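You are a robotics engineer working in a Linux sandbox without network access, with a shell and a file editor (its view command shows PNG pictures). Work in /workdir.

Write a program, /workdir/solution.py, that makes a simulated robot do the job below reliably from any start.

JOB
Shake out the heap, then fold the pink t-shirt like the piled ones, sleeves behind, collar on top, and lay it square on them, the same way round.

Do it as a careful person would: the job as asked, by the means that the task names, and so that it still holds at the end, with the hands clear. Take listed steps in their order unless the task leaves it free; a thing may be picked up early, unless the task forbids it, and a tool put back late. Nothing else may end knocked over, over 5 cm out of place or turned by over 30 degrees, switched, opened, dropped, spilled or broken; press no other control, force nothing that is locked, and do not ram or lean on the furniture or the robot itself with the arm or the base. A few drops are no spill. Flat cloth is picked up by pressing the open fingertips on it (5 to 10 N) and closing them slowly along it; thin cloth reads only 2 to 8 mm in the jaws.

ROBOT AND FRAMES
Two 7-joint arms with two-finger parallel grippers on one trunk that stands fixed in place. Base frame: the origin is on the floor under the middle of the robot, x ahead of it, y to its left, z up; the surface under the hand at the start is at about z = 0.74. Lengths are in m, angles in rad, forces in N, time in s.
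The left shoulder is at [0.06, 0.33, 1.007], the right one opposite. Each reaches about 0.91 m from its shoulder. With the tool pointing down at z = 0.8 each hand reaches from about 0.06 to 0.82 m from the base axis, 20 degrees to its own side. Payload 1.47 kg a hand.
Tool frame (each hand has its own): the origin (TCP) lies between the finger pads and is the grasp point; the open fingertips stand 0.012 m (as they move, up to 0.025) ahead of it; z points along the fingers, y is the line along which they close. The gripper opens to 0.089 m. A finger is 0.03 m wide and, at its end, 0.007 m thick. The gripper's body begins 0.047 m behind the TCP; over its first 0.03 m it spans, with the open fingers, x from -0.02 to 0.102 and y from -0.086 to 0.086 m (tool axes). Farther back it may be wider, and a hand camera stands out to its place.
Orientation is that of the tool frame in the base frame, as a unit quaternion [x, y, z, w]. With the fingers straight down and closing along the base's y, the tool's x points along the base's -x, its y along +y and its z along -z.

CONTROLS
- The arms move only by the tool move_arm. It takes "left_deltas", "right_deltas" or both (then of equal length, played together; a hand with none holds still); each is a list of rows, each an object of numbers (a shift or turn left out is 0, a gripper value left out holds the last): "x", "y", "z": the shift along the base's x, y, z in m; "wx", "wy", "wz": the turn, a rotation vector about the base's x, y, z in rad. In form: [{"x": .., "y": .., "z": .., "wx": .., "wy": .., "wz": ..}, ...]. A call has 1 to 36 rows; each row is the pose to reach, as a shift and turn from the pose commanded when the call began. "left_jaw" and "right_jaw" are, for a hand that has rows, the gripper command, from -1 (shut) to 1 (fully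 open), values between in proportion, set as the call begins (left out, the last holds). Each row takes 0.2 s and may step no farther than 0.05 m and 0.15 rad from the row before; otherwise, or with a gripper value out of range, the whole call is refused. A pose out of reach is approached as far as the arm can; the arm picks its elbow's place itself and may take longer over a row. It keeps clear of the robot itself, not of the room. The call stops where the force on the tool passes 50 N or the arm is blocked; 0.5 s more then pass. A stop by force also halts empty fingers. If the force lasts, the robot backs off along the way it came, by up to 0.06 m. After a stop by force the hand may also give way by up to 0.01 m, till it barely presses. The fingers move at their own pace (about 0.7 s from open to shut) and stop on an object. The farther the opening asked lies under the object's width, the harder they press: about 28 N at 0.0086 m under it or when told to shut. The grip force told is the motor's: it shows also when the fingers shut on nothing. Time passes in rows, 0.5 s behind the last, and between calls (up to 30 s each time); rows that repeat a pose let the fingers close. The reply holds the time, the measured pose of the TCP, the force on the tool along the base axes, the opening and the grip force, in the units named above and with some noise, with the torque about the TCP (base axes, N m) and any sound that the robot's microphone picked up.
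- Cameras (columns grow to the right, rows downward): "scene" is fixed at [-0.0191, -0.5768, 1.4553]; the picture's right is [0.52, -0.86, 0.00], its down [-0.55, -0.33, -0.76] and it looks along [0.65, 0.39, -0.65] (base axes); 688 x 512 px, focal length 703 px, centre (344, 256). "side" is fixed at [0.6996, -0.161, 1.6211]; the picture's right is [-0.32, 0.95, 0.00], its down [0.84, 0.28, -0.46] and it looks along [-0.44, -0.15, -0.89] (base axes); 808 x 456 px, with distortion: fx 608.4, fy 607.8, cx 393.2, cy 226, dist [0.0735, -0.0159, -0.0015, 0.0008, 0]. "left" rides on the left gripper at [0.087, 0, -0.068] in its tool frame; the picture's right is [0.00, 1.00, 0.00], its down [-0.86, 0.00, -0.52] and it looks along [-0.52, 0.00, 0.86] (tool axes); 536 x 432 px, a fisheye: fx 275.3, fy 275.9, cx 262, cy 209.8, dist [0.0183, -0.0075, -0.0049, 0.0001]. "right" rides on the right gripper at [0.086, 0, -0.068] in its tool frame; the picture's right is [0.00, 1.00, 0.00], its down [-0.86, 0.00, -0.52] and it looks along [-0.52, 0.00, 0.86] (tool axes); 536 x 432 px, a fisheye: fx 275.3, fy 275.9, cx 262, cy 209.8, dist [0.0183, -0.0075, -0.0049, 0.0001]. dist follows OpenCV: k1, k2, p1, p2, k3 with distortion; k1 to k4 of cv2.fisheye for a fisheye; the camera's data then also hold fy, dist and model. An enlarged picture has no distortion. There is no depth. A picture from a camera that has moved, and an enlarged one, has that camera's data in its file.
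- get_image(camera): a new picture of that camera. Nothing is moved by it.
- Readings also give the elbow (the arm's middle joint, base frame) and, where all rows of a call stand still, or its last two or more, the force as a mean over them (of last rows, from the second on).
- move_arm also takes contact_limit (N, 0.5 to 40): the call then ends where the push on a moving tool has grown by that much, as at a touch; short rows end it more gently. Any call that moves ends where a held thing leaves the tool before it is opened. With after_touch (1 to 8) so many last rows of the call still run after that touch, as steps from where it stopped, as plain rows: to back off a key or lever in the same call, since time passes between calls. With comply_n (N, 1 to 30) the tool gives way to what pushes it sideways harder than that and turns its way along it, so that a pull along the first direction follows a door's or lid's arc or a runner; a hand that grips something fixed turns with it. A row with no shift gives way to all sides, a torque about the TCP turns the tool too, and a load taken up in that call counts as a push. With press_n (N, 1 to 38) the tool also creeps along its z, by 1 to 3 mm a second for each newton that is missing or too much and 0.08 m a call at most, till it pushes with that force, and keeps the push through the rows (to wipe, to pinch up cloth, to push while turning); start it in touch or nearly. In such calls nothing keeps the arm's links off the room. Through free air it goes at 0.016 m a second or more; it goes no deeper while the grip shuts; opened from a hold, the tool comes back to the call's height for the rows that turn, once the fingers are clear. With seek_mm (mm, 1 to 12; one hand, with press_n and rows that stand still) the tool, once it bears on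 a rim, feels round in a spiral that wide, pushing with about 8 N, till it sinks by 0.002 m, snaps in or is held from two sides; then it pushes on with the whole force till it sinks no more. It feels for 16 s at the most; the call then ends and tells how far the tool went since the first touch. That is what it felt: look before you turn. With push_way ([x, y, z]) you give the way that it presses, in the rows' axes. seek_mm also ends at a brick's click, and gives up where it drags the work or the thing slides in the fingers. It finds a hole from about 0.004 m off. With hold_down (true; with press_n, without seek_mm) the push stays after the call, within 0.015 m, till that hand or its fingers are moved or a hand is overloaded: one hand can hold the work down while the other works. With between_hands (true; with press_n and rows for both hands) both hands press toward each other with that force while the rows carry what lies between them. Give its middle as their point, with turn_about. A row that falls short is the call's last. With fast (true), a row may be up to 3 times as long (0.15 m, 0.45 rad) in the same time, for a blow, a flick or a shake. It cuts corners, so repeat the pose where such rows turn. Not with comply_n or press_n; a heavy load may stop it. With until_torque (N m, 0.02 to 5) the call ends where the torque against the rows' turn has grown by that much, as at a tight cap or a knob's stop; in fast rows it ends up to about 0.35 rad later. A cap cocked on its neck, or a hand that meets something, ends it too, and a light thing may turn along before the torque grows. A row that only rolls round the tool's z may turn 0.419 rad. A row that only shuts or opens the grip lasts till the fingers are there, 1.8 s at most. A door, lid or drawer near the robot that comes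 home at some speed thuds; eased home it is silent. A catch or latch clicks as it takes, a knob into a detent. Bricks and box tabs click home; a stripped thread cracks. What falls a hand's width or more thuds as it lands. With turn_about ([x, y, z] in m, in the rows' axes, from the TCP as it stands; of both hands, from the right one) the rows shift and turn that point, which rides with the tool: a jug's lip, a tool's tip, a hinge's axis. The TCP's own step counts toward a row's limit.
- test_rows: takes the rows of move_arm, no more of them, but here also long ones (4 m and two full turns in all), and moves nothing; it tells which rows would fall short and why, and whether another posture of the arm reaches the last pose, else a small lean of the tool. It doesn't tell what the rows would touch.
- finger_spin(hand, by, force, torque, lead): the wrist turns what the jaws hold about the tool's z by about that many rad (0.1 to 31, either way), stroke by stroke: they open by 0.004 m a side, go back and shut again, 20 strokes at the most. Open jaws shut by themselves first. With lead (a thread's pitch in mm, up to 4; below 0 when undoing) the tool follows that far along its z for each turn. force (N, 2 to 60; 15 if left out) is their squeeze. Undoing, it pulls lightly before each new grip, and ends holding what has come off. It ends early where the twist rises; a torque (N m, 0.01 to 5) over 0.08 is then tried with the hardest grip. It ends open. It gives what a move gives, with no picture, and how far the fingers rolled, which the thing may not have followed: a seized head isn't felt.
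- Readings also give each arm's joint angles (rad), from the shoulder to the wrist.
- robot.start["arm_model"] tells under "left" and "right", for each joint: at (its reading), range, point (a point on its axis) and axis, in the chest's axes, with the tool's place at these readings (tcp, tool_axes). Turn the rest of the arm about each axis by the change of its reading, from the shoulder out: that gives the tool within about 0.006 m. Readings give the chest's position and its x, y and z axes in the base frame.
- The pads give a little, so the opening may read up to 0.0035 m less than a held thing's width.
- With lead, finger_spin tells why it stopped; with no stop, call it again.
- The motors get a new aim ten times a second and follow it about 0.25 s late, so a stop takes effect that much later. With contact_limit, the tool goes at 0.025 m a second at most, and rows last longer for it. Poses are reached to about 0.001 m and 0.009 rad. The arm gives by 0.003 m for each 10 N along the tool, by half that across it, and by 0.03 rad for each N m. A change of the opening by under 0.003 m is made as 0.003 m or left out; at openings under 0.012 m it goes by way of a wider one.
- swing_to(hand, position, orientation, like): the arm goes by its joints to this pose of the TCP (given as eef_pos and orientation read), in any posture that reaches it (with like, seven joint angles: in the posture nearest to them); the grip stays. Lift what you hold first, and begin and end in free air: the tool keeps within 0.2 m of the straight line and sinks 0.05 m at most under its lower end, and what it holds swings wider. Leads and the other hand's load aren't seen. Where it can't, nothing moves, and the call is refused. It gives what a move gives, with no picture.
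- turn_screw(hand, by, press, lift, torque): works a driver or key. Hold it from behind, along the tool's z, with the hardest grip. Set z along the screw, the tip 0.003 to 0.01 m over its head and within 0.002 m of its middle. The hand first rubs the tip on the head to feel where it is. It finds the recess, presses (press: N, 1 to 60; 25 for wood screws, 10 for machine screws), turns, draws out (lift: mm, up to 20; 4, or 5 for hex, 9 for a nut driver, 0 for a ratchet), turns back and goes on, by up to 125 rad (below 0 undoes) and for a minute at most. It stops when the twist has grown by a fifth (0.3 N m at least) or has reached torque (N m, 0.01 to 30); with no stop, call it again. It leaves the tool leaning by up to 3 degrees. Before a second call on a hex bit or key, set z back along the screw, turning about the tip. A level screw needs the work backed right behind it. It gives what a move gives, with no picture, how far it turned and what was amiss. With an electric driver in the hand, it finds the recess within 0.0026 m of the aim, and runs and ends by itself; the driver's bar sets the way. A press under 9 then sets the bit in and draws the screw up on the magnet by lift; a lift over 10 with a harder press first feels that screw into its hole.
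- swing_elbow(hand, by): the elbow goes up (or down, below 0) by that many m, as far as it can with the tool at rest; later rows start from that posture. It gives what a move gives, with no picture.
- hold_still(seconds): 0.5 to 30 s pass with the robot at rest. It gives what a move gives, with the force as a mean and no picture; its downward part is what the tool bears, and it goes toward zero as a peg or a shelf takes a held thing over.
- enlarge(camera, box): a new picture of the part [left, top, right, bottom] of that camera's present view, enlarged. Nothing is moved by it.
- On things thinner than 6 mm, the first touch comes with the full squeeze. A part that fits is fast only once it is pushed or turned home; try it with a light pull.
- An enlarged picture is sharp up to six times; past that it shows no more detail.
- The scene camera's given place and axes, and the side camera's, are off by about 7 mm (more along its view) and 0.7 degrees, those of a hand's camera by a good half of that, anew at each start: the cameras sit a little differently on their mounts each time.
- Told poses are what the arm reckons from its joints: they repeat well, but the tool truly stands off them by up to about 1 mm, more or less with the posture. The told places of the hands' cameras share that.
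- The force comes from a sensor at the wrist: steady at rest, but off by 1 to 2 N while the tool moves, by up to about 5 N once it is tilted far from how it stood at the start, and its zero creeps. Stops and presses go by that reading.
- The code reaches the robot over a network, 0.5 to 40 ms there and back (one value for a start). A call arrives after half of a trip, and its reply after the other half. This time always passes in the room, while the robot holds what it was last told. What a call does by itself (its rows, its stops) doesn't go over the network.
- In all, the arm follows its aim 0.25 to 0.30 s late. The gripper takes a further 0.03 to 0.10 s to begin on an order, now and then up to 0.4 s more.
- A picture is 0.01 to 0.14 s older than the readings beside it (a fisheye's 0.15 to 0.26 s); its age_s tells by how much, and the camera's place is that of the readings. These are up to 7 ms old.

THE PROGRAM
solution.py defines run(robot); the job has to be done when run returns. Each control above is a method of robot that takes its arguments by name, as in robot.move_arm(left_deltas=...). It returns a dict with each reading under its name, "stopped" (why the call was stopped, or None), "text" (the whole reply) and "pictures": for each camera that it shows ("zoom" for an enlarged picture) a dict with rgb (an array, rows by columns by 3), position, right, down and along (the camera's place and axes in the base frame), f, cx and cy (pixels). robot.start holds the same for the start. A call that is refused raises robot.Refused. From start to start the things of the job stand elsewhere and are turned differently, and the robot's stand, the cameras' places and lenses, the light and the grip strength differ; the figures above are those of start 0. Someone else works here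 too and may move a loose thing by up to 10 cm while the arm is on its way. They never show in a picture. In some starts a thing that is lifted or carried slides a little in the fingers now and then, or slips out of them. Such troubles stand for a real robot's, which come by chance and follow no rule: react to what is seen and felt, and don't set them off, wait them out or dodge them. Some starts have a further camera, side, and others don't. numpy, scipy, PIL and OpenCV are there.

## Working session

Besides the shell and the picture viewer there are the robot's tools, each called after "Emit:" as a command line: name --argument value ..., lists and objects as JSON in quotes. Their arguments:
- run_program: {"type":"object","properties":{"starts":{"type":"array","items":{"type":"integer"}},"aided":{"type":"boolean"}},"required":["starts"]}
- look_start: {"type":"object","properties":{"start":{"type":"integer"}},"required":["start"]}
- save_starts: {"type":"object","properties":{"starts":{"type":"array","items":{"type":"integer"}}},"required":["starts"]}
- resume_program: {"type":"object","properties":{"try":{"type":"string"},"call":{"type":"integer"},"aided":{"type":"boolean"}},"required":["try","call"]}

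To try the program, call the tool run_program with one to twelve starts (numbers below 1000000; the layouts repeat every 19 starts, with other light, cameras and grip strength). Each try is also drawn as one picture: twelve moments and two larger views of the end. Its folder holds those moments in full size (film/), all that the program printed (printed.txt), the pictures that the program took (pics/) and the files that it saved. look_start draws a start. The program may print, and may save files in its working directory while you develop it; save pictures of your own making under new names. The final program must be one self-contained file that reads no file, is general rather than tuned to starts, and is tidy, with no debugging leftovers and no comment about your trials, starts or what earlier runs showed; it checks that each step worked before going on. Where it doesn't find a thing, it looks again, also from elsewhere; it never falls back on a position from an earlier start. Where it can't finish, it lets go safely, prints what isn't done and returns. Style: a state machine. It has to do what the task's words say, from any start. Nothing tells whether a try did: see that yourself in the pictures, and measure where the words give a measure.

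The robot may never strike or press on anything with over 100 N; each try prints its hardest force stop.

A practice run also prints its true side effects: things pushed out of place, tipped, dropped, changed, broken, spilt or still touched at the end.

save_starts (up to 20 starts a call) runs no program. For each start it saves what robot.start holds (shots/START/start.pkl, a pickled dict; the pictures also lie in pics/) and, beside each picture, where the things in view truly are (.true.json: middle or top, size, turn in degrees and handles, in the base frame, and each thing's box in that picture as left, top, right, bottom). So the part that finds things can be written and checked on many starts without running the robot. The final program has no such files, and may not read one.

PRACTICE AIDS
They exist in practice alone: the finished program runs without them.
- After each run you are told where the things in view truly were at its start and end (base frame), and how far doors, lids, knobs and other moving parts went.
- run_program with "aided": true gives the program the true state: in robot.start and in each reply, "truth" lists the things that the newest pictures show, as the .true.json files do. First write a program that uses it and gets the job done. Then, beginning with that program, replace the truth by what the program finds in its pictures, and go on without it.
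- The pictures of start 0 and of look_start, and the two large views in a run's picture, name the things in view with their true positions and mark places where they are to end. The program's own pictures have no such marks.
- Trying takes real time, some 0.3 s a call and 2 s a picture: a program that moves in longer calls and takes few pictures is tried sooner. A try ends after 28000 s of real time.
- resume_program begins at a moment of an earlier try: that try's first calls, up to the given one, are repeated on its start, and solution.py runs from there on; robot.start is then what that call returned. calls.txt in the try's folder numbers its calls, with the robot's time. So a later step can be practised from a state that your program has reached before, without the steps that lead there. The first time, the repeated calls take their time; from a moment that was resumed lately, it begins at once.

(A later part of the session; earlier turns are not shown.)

```bash
cd /workdir && cat see.py tracks.py drv.py drv2.py build.py dev.py summ.py
```

```text
from arms import *

# ---------------------------------------------------------------- seeing

def project(camera, points):
    """Pixels of the points in a pinhole or fisheye picture, and which of them it shows."""
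    rays = points - np.asarray(camera["position"])
    x, y, z = (rays @ np.asarray(camera[axis]) for axis in ("right", "down", "along"))
    off = np.hypot(x, y) + 1e-12
    angle = np.arctan2(off, z)
    if camera.get("model") == "fisheye":
        radius = angle * np.polyval([*camera["dist"][::-1], 1], angle ** 2)
    else:
        radius = np.tan(np.minimum(angle, 1.4))
    column = camera["cx"] + camera["f"] * radius * x / off
    row = camera["cy"] + camera.get("fy", camera["f"]) * radius * y / off
    rows, columns = camera["rgb"].shape[:2]
    shown = (angle < 1.1) & (column > 1) & (column < columns - 2) & (row > 1) & (row < rows - 2)
    return column.astype("f4"), row.astype("f4"), shown


def disc(radius):
    return cv2.getStructuringElement(cv2.MORPH_ELLIPSE, (2 * radius + 1,) * 2)


class TopView:
    """A picture redrawn as seen from straight above on a level plane; columns along x, rows along y."""

    def __init__(self, camera, middle, half, height=0.004, cell=0.0015):
        self.cell, self.origin = cell, np.asarray(middle) - half
        x, y = (np.arange(a, b, cell) for a, b in zip(self.origin, np.asarray(middle) + half))
        self.points = np.stack(np.meshgrid(x, y), -1)
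        level = np.full(self.points.shape[:2], TABLE_Z + height)
        column, row, self.shown = project(camera, np.dstack([self.points, level]))
        self.rgb = cv2.remap(np.ascontiguousarray(camera["rgb"]), column, row, cv2.INTER_CUBIC)
        self.log = np.log(cv2.GaussianBlur(self.rgb, (0, 0), 0.8).astype("f4") + 4)
        red, blue = self.log[..., 0] - self.log[..., 1], self.log[..., 2] - self.log[..., 1]
        self.pink = self.shown & (red + blue > 0.36) & (blue > -0.12) & (red - blue > 0.04) & (self.rgb[..., 0] > 35)
        self.teal = self.shown & (red < -0.15) & (blue > -0.3) & (self.rgb[..., 1] > 25)

    def pixels(self, length):
        return max(round(length / self.cell), 1)

    def patch(self, colour, least=0.006):
        """The largest piece of that colour with its holes filled, or None if there is no garment."""
        mask = cv2.morphologyEx(colour.astype("u1"), cv2.MORPH_OPEN, disc(self.pixels(0.003)))
        count, labels, stats, _ = cv2.connectedComponentsWithStats(mask)
        if count < 2 or stats[1:, 4].max() * self.cell ** 2 < least:
            return None
        joined = cv2.morphologyEx((labels == 1 + np.argmax(stats[1:, 4])).astype("u1"), cv2.MORPH_CLOSE,
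                                  disc(self.pixels(0.004)))
        return Patch(self, ndimage.binary_fill_holes(joined))

    def side_edge(self):
        """The y of the table's side, and the x at which that side ends toward the robot; or None."""
        things = ndimage.binary_dilation(self.pink | self.teal, iterations=self.pixels(0.05))
        x, y = self.points[0, :, 0], self.points[:, 0, 1]
        usable = ndimage.binary_erosion(self.shown, iterations=4) & ~things & (x > 0.42)
        colour = np.dstack([self.log[..., 1], 3 * (self.log[..., 2] - self.log[..., 1])])
        fine, coarse = (ndimage.gaussian_filter1d(colour, width, axis=0, order=1) for width in (1.0, 3.0))
        sharp = np.minimum(np.linalg.norm(fine - coarse, axis=2), 0.06)
        profile = ndimage.uniform_filter1d((sharp * usable).sum(1) / np.maximum(usable.sum(1), self.pixels(0.2)), 5)
        if profile.max() < 0.02:
            return None
        edge = y[np.argmax(profile)]
        hue = self.log[..., 2] - self.log[..., 0]
        low, high = (np.median(hue[np.abs(y - edge - by) < 0.015], axis=0) for by in (-0.045, 0.045))
        contrast = ndimage.median_filter(np.abs(high - low), 5)
        weak = (contrast < 0.4 * np.median(contrast[(x > 0.45) & (x < 0.7)])) & (x < 0.5)
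        return edge, x[weak].max() if weak.any() else x[0]


class Patch:
    """A garment in a top view: its points, its outline and its print."""

    def __init__(self, view, mask):
        self.view, self.mask = view, mask
        self.points = view.points[mask]
        self.middle = self.points.mean(0)
        self.area = len(self.points) * view.cell ** 2
        outlines, _ = cv2.findContours(mask.astype("u1"), cv2.RETR_EXTERNAL, cv2.CHAIN_APPROX_NONE)
        self.outline = view.origin + view.cell * max(outlines, key=len)[:, 0]
        self.whole = not (ndimage.binary_dilation(mask, iterations=3) & ~ndimage.binary_erosion(view.shown)).any()
        self.depth = ndimage.distance_transform_edt(mask) * view.cell

    def star(self):
        """The middle of the printed star and the heading of one of its points, or None."""
        hue = self.view.log[..., 0] - self.view.log[..., 1]
        plain = np.median(hue[self.mask])
        printed = (hue / plain < 0.6) & (self.depth > 0.008)
        filled = ndimage.binary_fill_holes(cv2.morphologyEx(printed.astype("u1"), cv2.MORPH_CLOSE,
                                                            disc(self.view.pixels(0.005))))
        count, labels, stats, _ = cv2.connectedComponentsWithStats(filled.astype("u1"))
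        if count < 2 or stats[1:, 4].max() * self.view.cell ** 2 < 0.0015:
            return None
        points = self.view.points[labels == 1 + np.argmax(stats[1:, 4])]
        rays = (points - points.mean(0)) @ [1, 1j]
        return points.mean(0), np.angle((rays ** 5 / (np.abs(rays) + 1e-9) ** 3).sum()) / 5

    def box(self, way):
        """The rectangle round the garment, along the way."""
        s, t = self.outline @ way, self.outline @ across(way)
        return Box((s.max() + s.min()) / 2 * way + (t.max() + t.min()) / 2 * across(way), way, np.ptp(s), np.ptp(t))

    def folded_box(self):
        """The box of a folded shirt, its way toward the collar as the star's top point is; or None."""
        star = self.star()
        if star is None:
            return None
        angle = math.radians(cv2.minAreaRect(self.outline.astype("f4"))[2])
        boxes = [self.box(unit(angle + k * np.pi / 2)) for k in range(4)]
        return max(boxes, key=lambda box: math.cos(5 * (heading(box.way) - star[1])) + 20 * (box.length - box.width))

    def tips(self):
        """The corners that stand out from the middle; far and blunt ones, like a sleeve's end, first."""
        far = np.linalg.norm(self.outline - self.middle, axis=1)
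        peaks = self.outline[far == ndimage.maximum_filter1d(far, self.view.pixels(0.12), mode="wrap")]
        filled = [(np.linalg.norm(self.points - tip, axis=1) < 0.025).sum() * self.view.cell ** 2 for tip in peaks]
        return peaks[np.argsort(-np.linalg.norm(peaks - self.middle, axis=1) - 100 * np.array(filled))]

    def inside(self, tip, by=0.02):
        """A point a little inside the tip, and the way from the tip to it."""
        way = normed(self.points[np.linalg.norm(self.points - tip, axis=1) < 0.045].mean(0) - tip)
        return tip + by * way, way

    def sides(self, frame, stations):
        """The t of the garment's right and left edge at each s of the frame."""
        s, t = frame.local(self.points)
        slices = [t[np.abs(s - station) < 0.004] for station in stations]
        return np.array([(part.min(), part.max()) if len(part) else (0, 0) for part in slices]).T

    def ends(self, frame, line):
        """The s at which the garment begins and ends along a line of the frame."""
        s, t = frame.local(self.points)
        s = s[np.abs(t - line) < 0.008]
        if len(s) == 0:
            raise Trouble("the shirt is not where it was")
        return s.min(), s.max()

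    def seam(self, near):
        """How dark a stitched line shows just inside the outline, among the near points."""
        depth, light = self.depth[self.mask][near], self.view.log[..., 0][self.mask][near]
        bins = np.round(depth / self.view.cell).astype(int)
        profile = np.bincount(bins, light) / np.maximum(np.bincount(bins), 1)
        first, last, flank = (self.view.pixels(length) for length in (0.009, 0.022, 0.006))
        if len(profile) <= last + flank:
            return 0.0
        return max(min(profile[k - flank:k].max(), profile[k:k + flank + 1].max()) - profile[k]
                   for k in range(first, last + 1))

    def hems(self):
        """Straight edges as long as the hem with the body square behind them: (seam, corners), the best first."""
        hull = cv2.convexHull(self.outline.astype("f4"))[:, 0]
        found = []
        for angle in np.radians(np.arange(0, 360, 2)):
            inward = unit(angle)
            depth = self.outline @ inward - (hull @ inward).min()
            along = self.outline @ across(inward)
            edge = along[depth < 0.014]
            if not 0.25 < np.ptp(edge) < 0.34 or np.diff(np.sort(edge)).max() > 0.03:
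                continue
            corners = self.outline[[np.argmin(depth + along), np.argmin(depth - along)]]
            frame = Box(corners.mean(0), -across(normed(corners[1] - corners[0])), 0, norm(corners[1] - corners[0]))
            right, left = self.sides(frame, (0.04, 0.08, 0.12))
            if (0.25 < frame.width < 0.335 and np.abs(np.r_[left, -right] - frame.width / 2).max() < 0.045
                    and all(norm(frame.middle - other.middle) > 0.05 for _, other in found)):
                s, t = frame.local(self.points)
                found.append((self.seam((s < 0.04) & (np.abs(t) < frame.width / 2 - 0.04)), frame))
        return sorted(found, key=lambda hem: -hem[0])

    def front(self):
        """If the shirt lies face up at full length: a frame at its star that points to the collar."""
        star = self.star()
        if star is None:
            return None
        frames = [Box(star[0], unit(star[1] + k * 2 * np.pi / 5), 0, 0) for k in range(5)]
        frame = min(frames, key=lambda frame: self.ends(frame, 0)[0])
        stations = np.linspace(-0.26, -0.07, 9)
        for _ in range(2):
            slope = np.polyfit(stations, self.sides(frame, stations).mean(0), 1)[0]
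            frame.way = unit(heading(frame.way) + math.atan(slope))
        s, t = frame.local(self.points)
        for line in (-0.065, 0.065):
            along = s[np.abs(t - line) < 0.01]
            if len(along) == 0 or along.min() > -0.27 or along.max() < 0.105 or np.ptp(along) < 0.405:
                return None
        return frame

    def creased(self, box):
        """The length of the dark lines in the box, the print left out."""
        shade = cv2.morphologyEx(self.view.log[..., 0], cv2.MORPH_BLACKHAT, disc(self.view.pixels(0.006)))
        star = self.star()
        plain = self.mask & (self.depth > 0.01) & (box.distance(self.view.points) == 0)
        if star:
            plain &= np.linalg.norm(self.view.points - star[0], axis=2) > 0.066
        count, _, stats, _ = cv2.connectedComponentsWithStats((plain & (shade > 0.11)).astype("u1"))
        lengths = np.hypot(stats[1:, 2], stats[1:, 3]) * self.view.cell
        return lengths[lengths > 0.02].sum()
from see import *
import copy

# ---------------------------------------------------------------- tracks

SHIRT_LENGTH, BODY_WIDTH, SHIRT_SPAN = 0.44, 0.32, 0.46
HANG = 0.42                 # how far the shirt hangs below its pinched hem or shoulders
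STRIP_TAPER = (0.018, -0.0055)            # the strip's edges off the pile's, as a line in s: its ends open when it hangs
UNROLL = 0.015              # the first side fold rolls outward by this much while the second is made
FOLD_INSET = 0.004          # and the second comes to lie this far inside the pinched line
END_SHIFT = 0.014           # the cross fold is let go this far inside the pile's edge
GRIP = 0.048                # and is pinched this far from the middle on both sides, where the flaps end
STACK_TILTS = (0.3, 0.0, -0.2)            # how the fingers may lean, tips toward the collar, to let it go
BARE_LEANS = (0.0, -0.1, -0.2, -0.3)      # how the fingers may lean, tips first, to slide the bare pile
LOADED_LEANS = (0.15, 0.05)               # and to slide it without touching the shirt on top
ARCS = [(side, length, turn) for side in np.arange(4) * np.pi / 2 for length in np.arange(0.01, 0.62, 0.015)
        for turn in np.arange(-0.7, 0.71, 0.07) if abs(turn) <= length / 0.35]


def pair_tracks(points, path, spin):
    """Two tracks about a path of (middle, height, turn) or (middle, height, turn, lean)."""
    half = (points[0] - points[1]) / 2
    return [[pose_at(middle + side * norm(half) * unit(heading(half) + turn), height, spin + turn, *lean)
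             for middle, height, turn, *lean in path] for side in (1, -1)]


def line_track(point, inward, spin, height, end, way, length):
    """One point is lifted till all hangs from it, and drawn down along the way to the end."""
    start = end - length * way
    over = (point + 0.1 * inward + start) / 2
    path = [(point, height + 0.003), (point + 0.04 * inward, 0.18), (point + 0.1 * inward, 0.36), (over, 0.56),
            (start, 0.51), (end - 0.55 * length * way, 0.25), (end - 0.15 * length * way, 0.05), (end, 0.015),
            (end, 0.1)]
    return [pose_at(at, rise, spin) for at, rise in path]


def sleeve_tracks(points, spin, end):
    """Two ends are lifted, turned across the robot's front and drawn away from it till their middle is at end."""
    middle, ahead = points.mean(0), unit(0)
    turn = wrap(2 * (np.pi / 2 - heading(points[0] - points[1]))) / 2
    path = [(middle, 0.003, 0), (middle, 0.12, 0), (end - 0.2 * ahead, 0.44, turn), (end - 0.38 * ahead, 0.37, turn),
            (end - 0.2 * ahead, 0.17, turn), (end - 0.06 * ahead, 0.04, turn), (end, 0.012, turn), (end, 0.1, turn)]
    return pair_tracks(points, path, spin)


def lay_tracks(points, outward, end, way, flip):
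    """Two points of an edge are lifted, turned and drawn along the way till their middle is at end.

    The edge leads, so the same face stays up if outward is turned onto the way, and the other if against it.
    """
    middle = points.mean(0)
    turn = wrap(heading(way) + np.pi * flip - heading(outward))
    first, start = middle - 0.15 * outward, end - (HANG + 0.04) * way
    path = [(middle, 0.003, 0), (middle - 0.04 * outward, 0.12, 0), (first, 0.33, 0), (first, HANG + 0.09, 0)]
    path += [(first + (start - first) * k, HANG + 0.05 - 0.04 * k, turn * k) for k in (0.33, 0.67, 1)]
    path += [(end - 0.27 * way, 0.22, turn), (end - 0.08 * way, 0.04, turn), (end, 0.012, turn), (end, 0.1, turn)]
    return pair_tracks(points, path, heading(points[0] - points[1]) + np.pi / 2)


def tuck_tracks(points, inward):
    """Two points of a fold line rise till the flap hangs free, and come down so that it trails under."""
    middle, top, lean = points.mean(0), 0.165, 0.4 * inward
    path = [(0, 0.003, 0), (0.06 * top, 0.4 * top, 0), (0.3 * top, 0.78 * top, 0), (0.72 * top, top, 0),
            (0.62 * top, 0.8 * top, 0), (0.22 * top, 0.42 * top, 0.5), (-0.005, 0.03, 1), (-0.016, 0.012, 1),
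            (-0.03, 0.03, 1), (-0.035, 0.1, 1)]
    return pair_tracks(points, [(middle + by * inward, height, 0, k * lean) for by, height, k in path],
                       heading(inward) + np.pi / 2)


def stack_tracks(points, way, pile, height, tilt):
    """The strip is lifted by its cross fold and drawn over the pile from the collar's end, the hem underneath.

    The hands stand close, so they lean apart, the cameras outward.
    """
    middle, turn = points.mean(0), wrap(heading(pile.way) - heading(way))
    end, hang, lean = pile.at(END_SHIFT - pile.length / 2), pile.length, tilt * pile.way
    start, top = end + (hang + 0.01) * pile.way, height + hang + 0.03
    path = [(middle, 0.003, 0), (middle, 0.1, 0), (middle, top, 0), ((middle + start) / 2, top, turn / 2),
            (start, top, turn), (start, top - 0.05, turn),
            (end + 0.5 * hang * pile.way, height + 0.45 * hang, turn, lean / 2),
            (end + 0.025 * pile.way, height + 0.035, turn, lean), (end, height + 0.018, turn, lean),
            (end - 0.015 * pile.way, height + 0.036, turn, lean), (end - 0.02 * pile.way, height + 0.1, turn, lean)]
    left, right = np.array(pair_tracks(points, path, heading(across(way))))
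    apart = (left - right)[:, :2] / norm(points[0] - points[1])
    for track, side, lean in ((left, 1, 0.25), (right, -1, 0.15)):
        track[:, 3:5] -= side * lean * apart
        track[-1, :2] += side * 0.03 * apart[-1]
    right[:, 5] += np.pi
    return left, right


def push_track(pile, side, length, turn, lean):
    """The open fingers, leaning tips first, set down behind the pile, slide it along an arc and draw back."""
    behind = (pile.length if abs(math.cos(side)) > 0.5 else pile.width) / 2 + FINGER_WIDTH / 2
    track = []
    for k, extra in [(0, 0.022), *((k, 0) for k in np.linspace(0, 1, 9)), (1, 0.015)]:
        box = pile.slid(side, k * length, k * turn)
        way = heading(pile.way) + side + k * turn
        track.append(pose_at(box.middle - (behind + extra) * unit(way), 0.0, way, lean * unit(way)))
    return np.array(track)


def push_way(room, pile, arc, leans):
    """The right hand's track for that arc, or None if hand or pile would not keep to the table and in reach."""
    side, length, turn = arc
    if not all(room.on_table(pile.slid(side, k * length, k * turn).corners(), -0.025) for k in (0.5, 1)):
        return None
    for lean in leans:
        options = []
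        for flip in (np.pi, 0):
            try:
                track, cost = wound("right", push_track(pile, *arc, lean) + [0, 0, 0, 0, 0, flip])
            except Trouble:
                continue
            if room.on_table(track[:, :2], 0.02) and room.fit("right", track, False)[0].all():
                options.append((cost + 0.3 * (flip == 0), track))
        if options:
            return best_first(options)[0][1]
    return None


def strain(points):
    """How far the farther hand has to stretch to hold the two points."""
    return min(max(map(distance_from, hands, points)) for hands in (HANDS, HANDS[::-1]))


def loading_cost(room, pile):
    """How awkward it is for the arms to lay a packet on a pile that stands there."""
    room = copy.copy(room)
    room.pile = pile
    tracks = stack_tracks(np.array([pile.at(0, GRIP), pile.at(0, -GRIP)]), pile.way, pile, room.pile_height, STACK_TILTS[0])
    try:
        left, right = (wound(hand, track[4::2])[0] for hand, track in zip(HANDS, tracks))
        return room.settle_way([dict(zip(HANDS, poses)) for poses in zip(left, right)])[1]
    except Trouble:
        return np.inf
import sys
sys.path.insert(0,'/workdir')
from dev import *
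def run(robot):
    Job.troubles=4; job.MOST_VISITS[State.DRAW_OUT]=4; job.MOST_VISITS[State.STACK]=1
    guarded(Job(robot).run)
import sys
sys.path.insert(0,'/workdir')
import exp
from exp import *
def run(robot):
    def f():
        k=pop(); j=restore(robot,k.pop('run'),k.pop('call'))
        getattr(exp,k.pop('f','stack'))(j,**k); report(j)
    guarded(f)
import re
out=[]
head='''"""Shakes out a heaped pink t-shirt, folds it like the piled ones and lays it on the pile.

The shirt is drawn out, shaken between both hands and spread face up. Both sides are folded behind it, and the
strip is folded across as it is laid on the pile. A pile beyond the reach of the left hand is slid nearer for
that, and back afterwards. After each step the right hand's camera looks, and the next step is picked from that.
"""
import collections
import copy
import enum
'''
for f in ('arms','see','tracks','job'):
    s=open(f+'.py').read()
    s=re.sub(r'^(from (arms|see|tracks) import \*|import (copy|collections|enum))\n','',s,flags=re.M)
    out.append(s.strip('\n'))
open('final.py','w').write(head+'\n\n\n'.join(out)+'\n')
import os,time,sys,json,pickle,traceback,builtins
import job
from job import *
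np.set_printoptions(suppress=True,precision=3,linewidth=200)
_log=None
def log(*a):
    global _log
    if _log is None: _log=open('log.txt','a')
    builtins.print(*a,file=_log,flush=True)
job.print=lambda *a: log('!!',*a)
def startno(): return int(os.getcwd().split('start')[-1].split('_')[0])
def truth(s,name='pink'):
    T=s.readings.get('truth',[]); T=T if isinstance(T,list) else T.get('things',[])
    for t in T:
        if name in t['name']: return t
_call=Arms.call; Arms.n=0
def call(s,name,**k):
    t=time.time(); o=_call(s,name,**k); Arms.n+=1
    if name=='move_arm':
        log(f"  [{Arms.n} t={o.get('time')}] "+' | '.join(f"{h[0]}{s.pose(h)[:3]} {np.round(s.pose(h)[3:],1)} F{np.round(s.readings[h+'_force'])} g{s.gap(h)}" for h in HANDS if h+'_deltas' in k),'E',np.round(s.readings['right_elbow'][1:],2),(o.get('stopped') or '')[:90])
        for l in o['text'].split('\n'):
            if not l.startswith(('left_','right_','chest','time','taken','stopped','truth')) and 'joints allow' not in l: log('     >',l[:300])
    elif name=='swing_to': log(f'  [{Arms.n} swing]',k['hand'],np.round(k['like'],2),np.array(s.readings[k['hand']+'_joint angles'])-k['like'],o.get('stopped'))
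    elif name=='test_rows' and 'fall short' in o['text']: log(f'  [{Arms.n} test]',o['text'][:300].replace('\n',' '))
    return o
Arms.call=call
_find=Job.find; Job.k=0; Job.last='start'
def B(b): return b and f'({b.middle[0]:.3f},{b.middle[1]:.3f},{math.degrees(heading(b.way)):.0f},{b.length:.3f}x{b.width:.3f})'
def find(s,colour,guess,height,distance):
    p=_find(s,colour,guess,height,distance); t=truth(s.arms,colour)
    v=TopView(s.arms.readings['pictures']['zoom'],p.middle,0.3 if distance>0.5 else 0.2,height,0.0012 if distance>0.5 else 0.0008); img=v.rgb.copy()
    if t and 'own_corners' in t:
        for q in t['own_corners']+[t['neck']]: cv2.circle(img,tuple(((np.array(q[:2])-v.origin)/v.cell).astype(int)),3,(0,0,255),-1)
    if s.room.pile and distance<0.5: cv2.polylines(img,[((s.room.pile.corners()-v.origin)/v.cell).astype('i4')],True,(255,255,0))
    Job.k+=1; cv2.imwrite(f'top_{Job.k:02d}_{colour}_{Job.last}.jpg',img.transpose(1,0,2)[::-1,::-1,::-1])
    c=dict(s.arms.readings['pictures']['zoom']); pickle.dump((c,p.middle,height,t),open(f'top_{Job.k:02d}.pkl','wb'))
    if colour=='pink':
        f=p.front()
        log(f'LOOK {Job.k} [{Arms.n}] at {p.middle} area {p.area:.3f} hems',[(round(float(a),2),B(h)) for a,h in p.hems()],'front',B(f),f and round(float(p.creased(Box(f.at(-0.11),f.way,0.3,0.15))),2),t and {k:t[k] for k in('lies_open','top_z')})
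        if f: log('   sides',p.sides(f,FOLD_STATIONS[::2]).ravel())
        if distance<0.5: log('   misfit',s.misfit(p),B(p.folded_box()),'w',np.diff(p.sides(s.room.pile,[-0.09,-0.045,0,0.045,0.075]),axis=0)[0],'fill %.2f'%(p.area/(lambda b:b.length*b.width)(p.box(s.room.pile.way))),'crease %.2f'%p.creased(s.room.pile),t and np.array(s.room.pile.local(np.array(t['own_corners'])[:,:2])).T.ravel())
    else: log(f'LOOK {Job.k} pile',B(p.folded_box()),t and (t['centre'],t['yaw']+90))
    return p
Job.find=find
def traced(name):
    inner=getattr(Job,name)
    def step(s):
        if name!='assess': Job.last=name
        if name!='assess': log(f'== {name} [{Arms.n}] t={s.arms.readings["time"]}')
        if name in Job.stop_at: return State.DONE
        try: r=inner(s)
        except Trouble as e:
            Job.troubles-=1
            if Job.troubles<0: log('!! STOP',name,e); return State.DONE
            raise
        if name=='survey': log('room',np.array([s.room.near,s.room.right,s.room.left,s.room.pile_height]))
        return r
    setattr(Job,name,step)
Job.stop_at=(); Job.troubles=0
for st in State:
    if st is not State.DONE: traced(st.name.lower())
def guarded(f):
    try: f()
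    except Exception: log(traceback.format_exc()); builtins.print('crash')
import sys,glob,re
# summ.py RUN : one line of states per start, plus troubles and misfits
for d in sorted(glob.glob('runs/%03d_*'%int(sys.argv[1])),key=lambda d:int(d.split('start')[1].split('_')[0])):
    n=int(d.split('start')[1].split('_')[0]); o=[]; ex=[]; t=0
    for l in open(d+'/log.txt'):
        m=re.match(r'== (\w+) \[(\d+)\]',l)
        if m: o.append(m.group(1)[:4]+m.group(2))
        elif l.startswith('!!'): o.append('<'+l[3:90].strip()+'>')
        elif l.startswith('   misfit'): ex.append(l.strip())
        elif 'Traceback' in l: o.append('CRASH')
        elif 'swing]' in l: o.append('~')
        m=re.search(r't=([\d.]+)',l)
        if m: t=m.group(1)
    print(f'{n}({n%19}) t={t}',' '.join(o))
    if len(sys.argv)>2:
        for e in ex[:1] if sys.argv[2]=='1' else ex: print('     ',e)
```

```bash
cd /workdir; cat exp.py; cat tops.py; cat pk.py
```

```text
from dev import *
import re
def pop():
    q=json.load(open('/workdir/queue.json')); json.dump(q[1:],open('/workdir/queue.json','w')); return q[0]
def restore(robot,run,call):
    d=f'/workdir/runs/{run}'; robot.start['arm_model']=robot.start.get('arm_model') or pickle.load(open('/workdir/shots/0/start.pkl','rb'))['arm_model']; j=Job(robot); j.shaken=True; j.visits[State.DRAW_OUT]=1
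    for l in open(d+'/log.txt'):
        m=re.search(r'\[(\d+)[\] ]',l)
        if m and not l.startswith('room') and int(m.group(1))>call: break
        if l.startswith('room'):
            r=j.room; r.near,r.right,r.left,r.pile_height=map(float,l[6:-2].split())
        m=re.match(r'LOOK (\d+) pile \((.*?),(.*?),(.*?),(.*?)x(.*?)\)',l)
        if m:
            x,y,a,L,W=map(float,m.groups()[1:]); j.room.pile=Box((x,y),unit(math.radians(a)),L+0.01,W+0.008); j.home=j.home or j.room.pile
        m=re.match(r'LOOK (\d+) \[',l)
        if m: k=int(m.group(1))
    c,mid,h,t=pickle.load(open(f'{d}/top_{k:02d}.pkl','rb')); v=TopView(c,mid,0.42,h); j.cloth=v.patch(v.pink); j.expected=j.cloth.middle
    j.fetched=norm(j.home.middle-j.room.pile.middle)>0.02
    return j
def snap(j,*cams):
    for c in cams: j.arms.call('get_image',camera=c)
def report(j):
    j.realpile,j.realheight=j.room.pile,j.room.pile_height
    j.room.pile,j.room.pile_height=j.target
    p=j.find("pink",j.room.pile.middle,j.room.pile_height+0.018,0.45); t=truth(j.arms); pile=j.room.pile
    j.packet=p; r,l=p.sides(pile,[-0.09,-0.045,0,0.045,0.075])
    print('misfit',j.misfit(p),'L',l,'R',r,'w',l-r)
    if t: print('own',np.array(pile.local(np.array(t['own_corners']+[t['neck']])[:,:2])).T.ravel(),'corn',np.array(pile.local(np.array(t['corners'])[:,:2])).T.ravel(),t['top_z'])

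def strip_frame(cloth):
    frame = cloth.front()
    right, left = cloth.sides(frame, FOLD_STATIONS)
    slope, offset = np.polyfit(FOLD_STATIONS, (right + left) / 2, 1)
    return Box(frame.at(0, offset), unit(heading(frame.way) + slope), 0, 0)
def stack(self,grip=0.028,gap=0.04,force=9,pull=0,endpull=0,fast=0,look=(),leans=(0.5,0.27),tilt=0.3,low=0,**k):
    cloth, pile = self.cloth, self.room.pile; frame=strip_frame(cloth)
    print('strip',np.diff(cloth.sides(frame,[-0.27,-0.18,-0.09,0,0.08]),axis=0)[0],'star t %.3f'%frame.local(cloth.star()[0])[1])
    fold = frame.local(cloth.outline)[0].max() - pile.length
    (right,), (left,) = cloth.sides(frame, [fold])
    points = np.array([frame.at(fold, (right + left) / 2 + t) for t in (grip, -grip)])
    self.target=pile,self.room.pile_height
    tracks=np.array(stack_tracks(points, frame.way, pile, self.room.pile_height, tilt))
    out=(tracks[0,:,:2]-tracks[1,:,:2]); out/=np.linalg.norm(out,axis=1,keepdims=True)
    for tr,sg,l,l0 in zip(tracks,(1,-1),leans,(0.5,0.27)):
        tr[1:,:2]+=sg*out[1:]*pull/2
        tr[7:,:2]+=sg*out[7:]*endpull/2
        tr[:,3:5]-=sg*out*(l-l0)
        tr[8,2]-=low
    way = self.arms.take([self.room.plan(HANDS,tracks)], gap, force=force)
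    print('gaps',[self.arms.gap(h) for h in HANDS],'leans',[np.hypot(*self.arms.pose(h)[3:5]).round(2) for h in HANDS])
    if fast:
        self.arms.carry(*way[:-3],step=fast,fast=True); self.arms.carry(way[-3],step=0.025)
    else:
        self.arms.carry(*way[:2], step=0.035)
        self.arms.carry(*way[2:4], step=0.03, turn=0.1, rest=3)
        snap(self,*look)
        self.arms.carry(*way[4:-2], step=0.025)
    self.arms.release(*way[-2:], gap=0.025)
def pat(self,side=-1,s=0.05,gap=0.05,z=0.028,over=0.012,**k):
    pile=self.room.pile; hand='right' if side<0 else 'left'; h=self.room.pile_height; out=side*across(pile.way); spin=heading(out)
    e=pile.width/2+FINGER_WIDTH/2
    path=[(e+0.045,0.13),(e+0.045,z-0.005),(e+0.002,z-0.005),(e+0.001,h-0.004),(e-over,h-0.003),(e+0.02,h),(e+0.02,0.13)]
    tr,_=wound(hand,np.array([pose_at(pile.at(s,side*t),zz,spin) for t,zz in path]))
    self.arms.travel({hand:tr[0]},gap)
    self.arms.move({hand:tr[1]}); self.arms.move(*[{hand:p} for p in tr[2:5]],step=0.008,rest=1); self.arms.move(*[{hand:p} for p in tr[5:]])
def stackpat(self,pats=(),**k):
    stack(self,**k)
    for p in pats: report(self); pat(self,**p)
def tp(j,name='teal'):
    t=truth(j.arms,name); return Box(np.array(t['centre'][:2]),unit(math.radians(t['yaw']+90)),0.229,0.189)
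def offs(j):
    j.arms.call('get_image',camera='right')
    P=tp(j); t=truth(j.arms); pu=truth(j.arms,'purple')
    return P,np.array([P.local(np.array(t['centre'][:2]))[1],P.local(np.array(t['neck'][:2]))[1],P.local(np.array(t['centre'][:2]))[0],P.local(np.array(pu['centre'][:2]))[1] if pu else 9])*1e3
def pushes(j,seq=(),**k):
    P,o=offs(j); print(o)
    for side,length,step,lean,kw in seq:
        j.room.pile=P; track=push_way(j.room,P,(side*np.pi/2,length,0),(lean,))
        above,_=j.room.settle({"right": shifted(track[0], (0, 0, 0.12))}); j.arms.travel(above)
        touch=j.feel_down(shifted(track[0], (0, 0, 0.06)), TABLE_Z - 0.03)
        st=[{"right": np.r_[pose[:2], touch[2] + 0.0025, pose[3:]]} for pose in track]
        j.arms.move(st[1],step=0.01)
        j.arms.move(*st[2:-1],step=step,rest=2,**kw); j.arms.move(st[-1]); j.arms.move(j.room.settle(raised(st[-1], 0.2))[0])
        P,o2=offs(j); print(side,length,step,lean,kw,'shift',o2-o,'now',o2); o=o2
    j.room.pile=P; j.target=P,j.room.pile_height
import sys,glob,cv2,numpy as np
from vis import sheet
# tops.py RUN [starts,comma or all] [from:to] [tile]
run=int(sys.argv[1]); st=sys.argv[2] if len(sys.argv)>2 else 'all'; sl=sys.argv[3] if len(sys.argv)>3 else ':'; w=int(sys.argv[4]) if len(sys.argv)>4 else 160
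R=[]
for d in sorted(glob.glob('runs/%03d_*'%run),key=lambda d:int(d.split('start')[1].split('_')[0])):
    n=d.split('start')[1]
    if st!='all' and n not in st.split(','): continue
    F=sorted(glob.glob(d+'/top_*pink*.jpg'))
    F=eval('F['+sl+']') if ':' in sl else [f for f in F if any(k in f for k in sl.split(','))]
    R.append([(cv2.imread(f)[:,:,::-1],n+' '+f.split('/')[-1][4:-4].replace('_pink_',' ')) for f in F])
if len(sys.argv)>5: A=[t for r in R for t in r]; c=int(sys.argv[5])
else:
    c=max(map(len,R)); A=[t for r in R for t in r+[(np.zeros((9,9,3),'u1'),'')]*(c-len(r))]
sheet([a for a,_ in A],c,'v/a.jpg',(w,w),[b for _,b in A])
import sys,glob,cv2
from vis import sheet
T=[];L=[]
for r in range(int(sys.argv[1]),int(sys.argv[2])+1):
    for d in glob.glob('runs/%03d_*'%r):
        F=sorted(glob.glob(d+'/top*.jpg'))
        for f in F[-int(sys.argv[3]) if len(sys.argv)>3 else -1:]: T.append(cv2.imread(f)[:,:,::-1]); L.append(str(r))
sheet(T,min(len(T),5),'v/a.jpg',(300,300),L)
```

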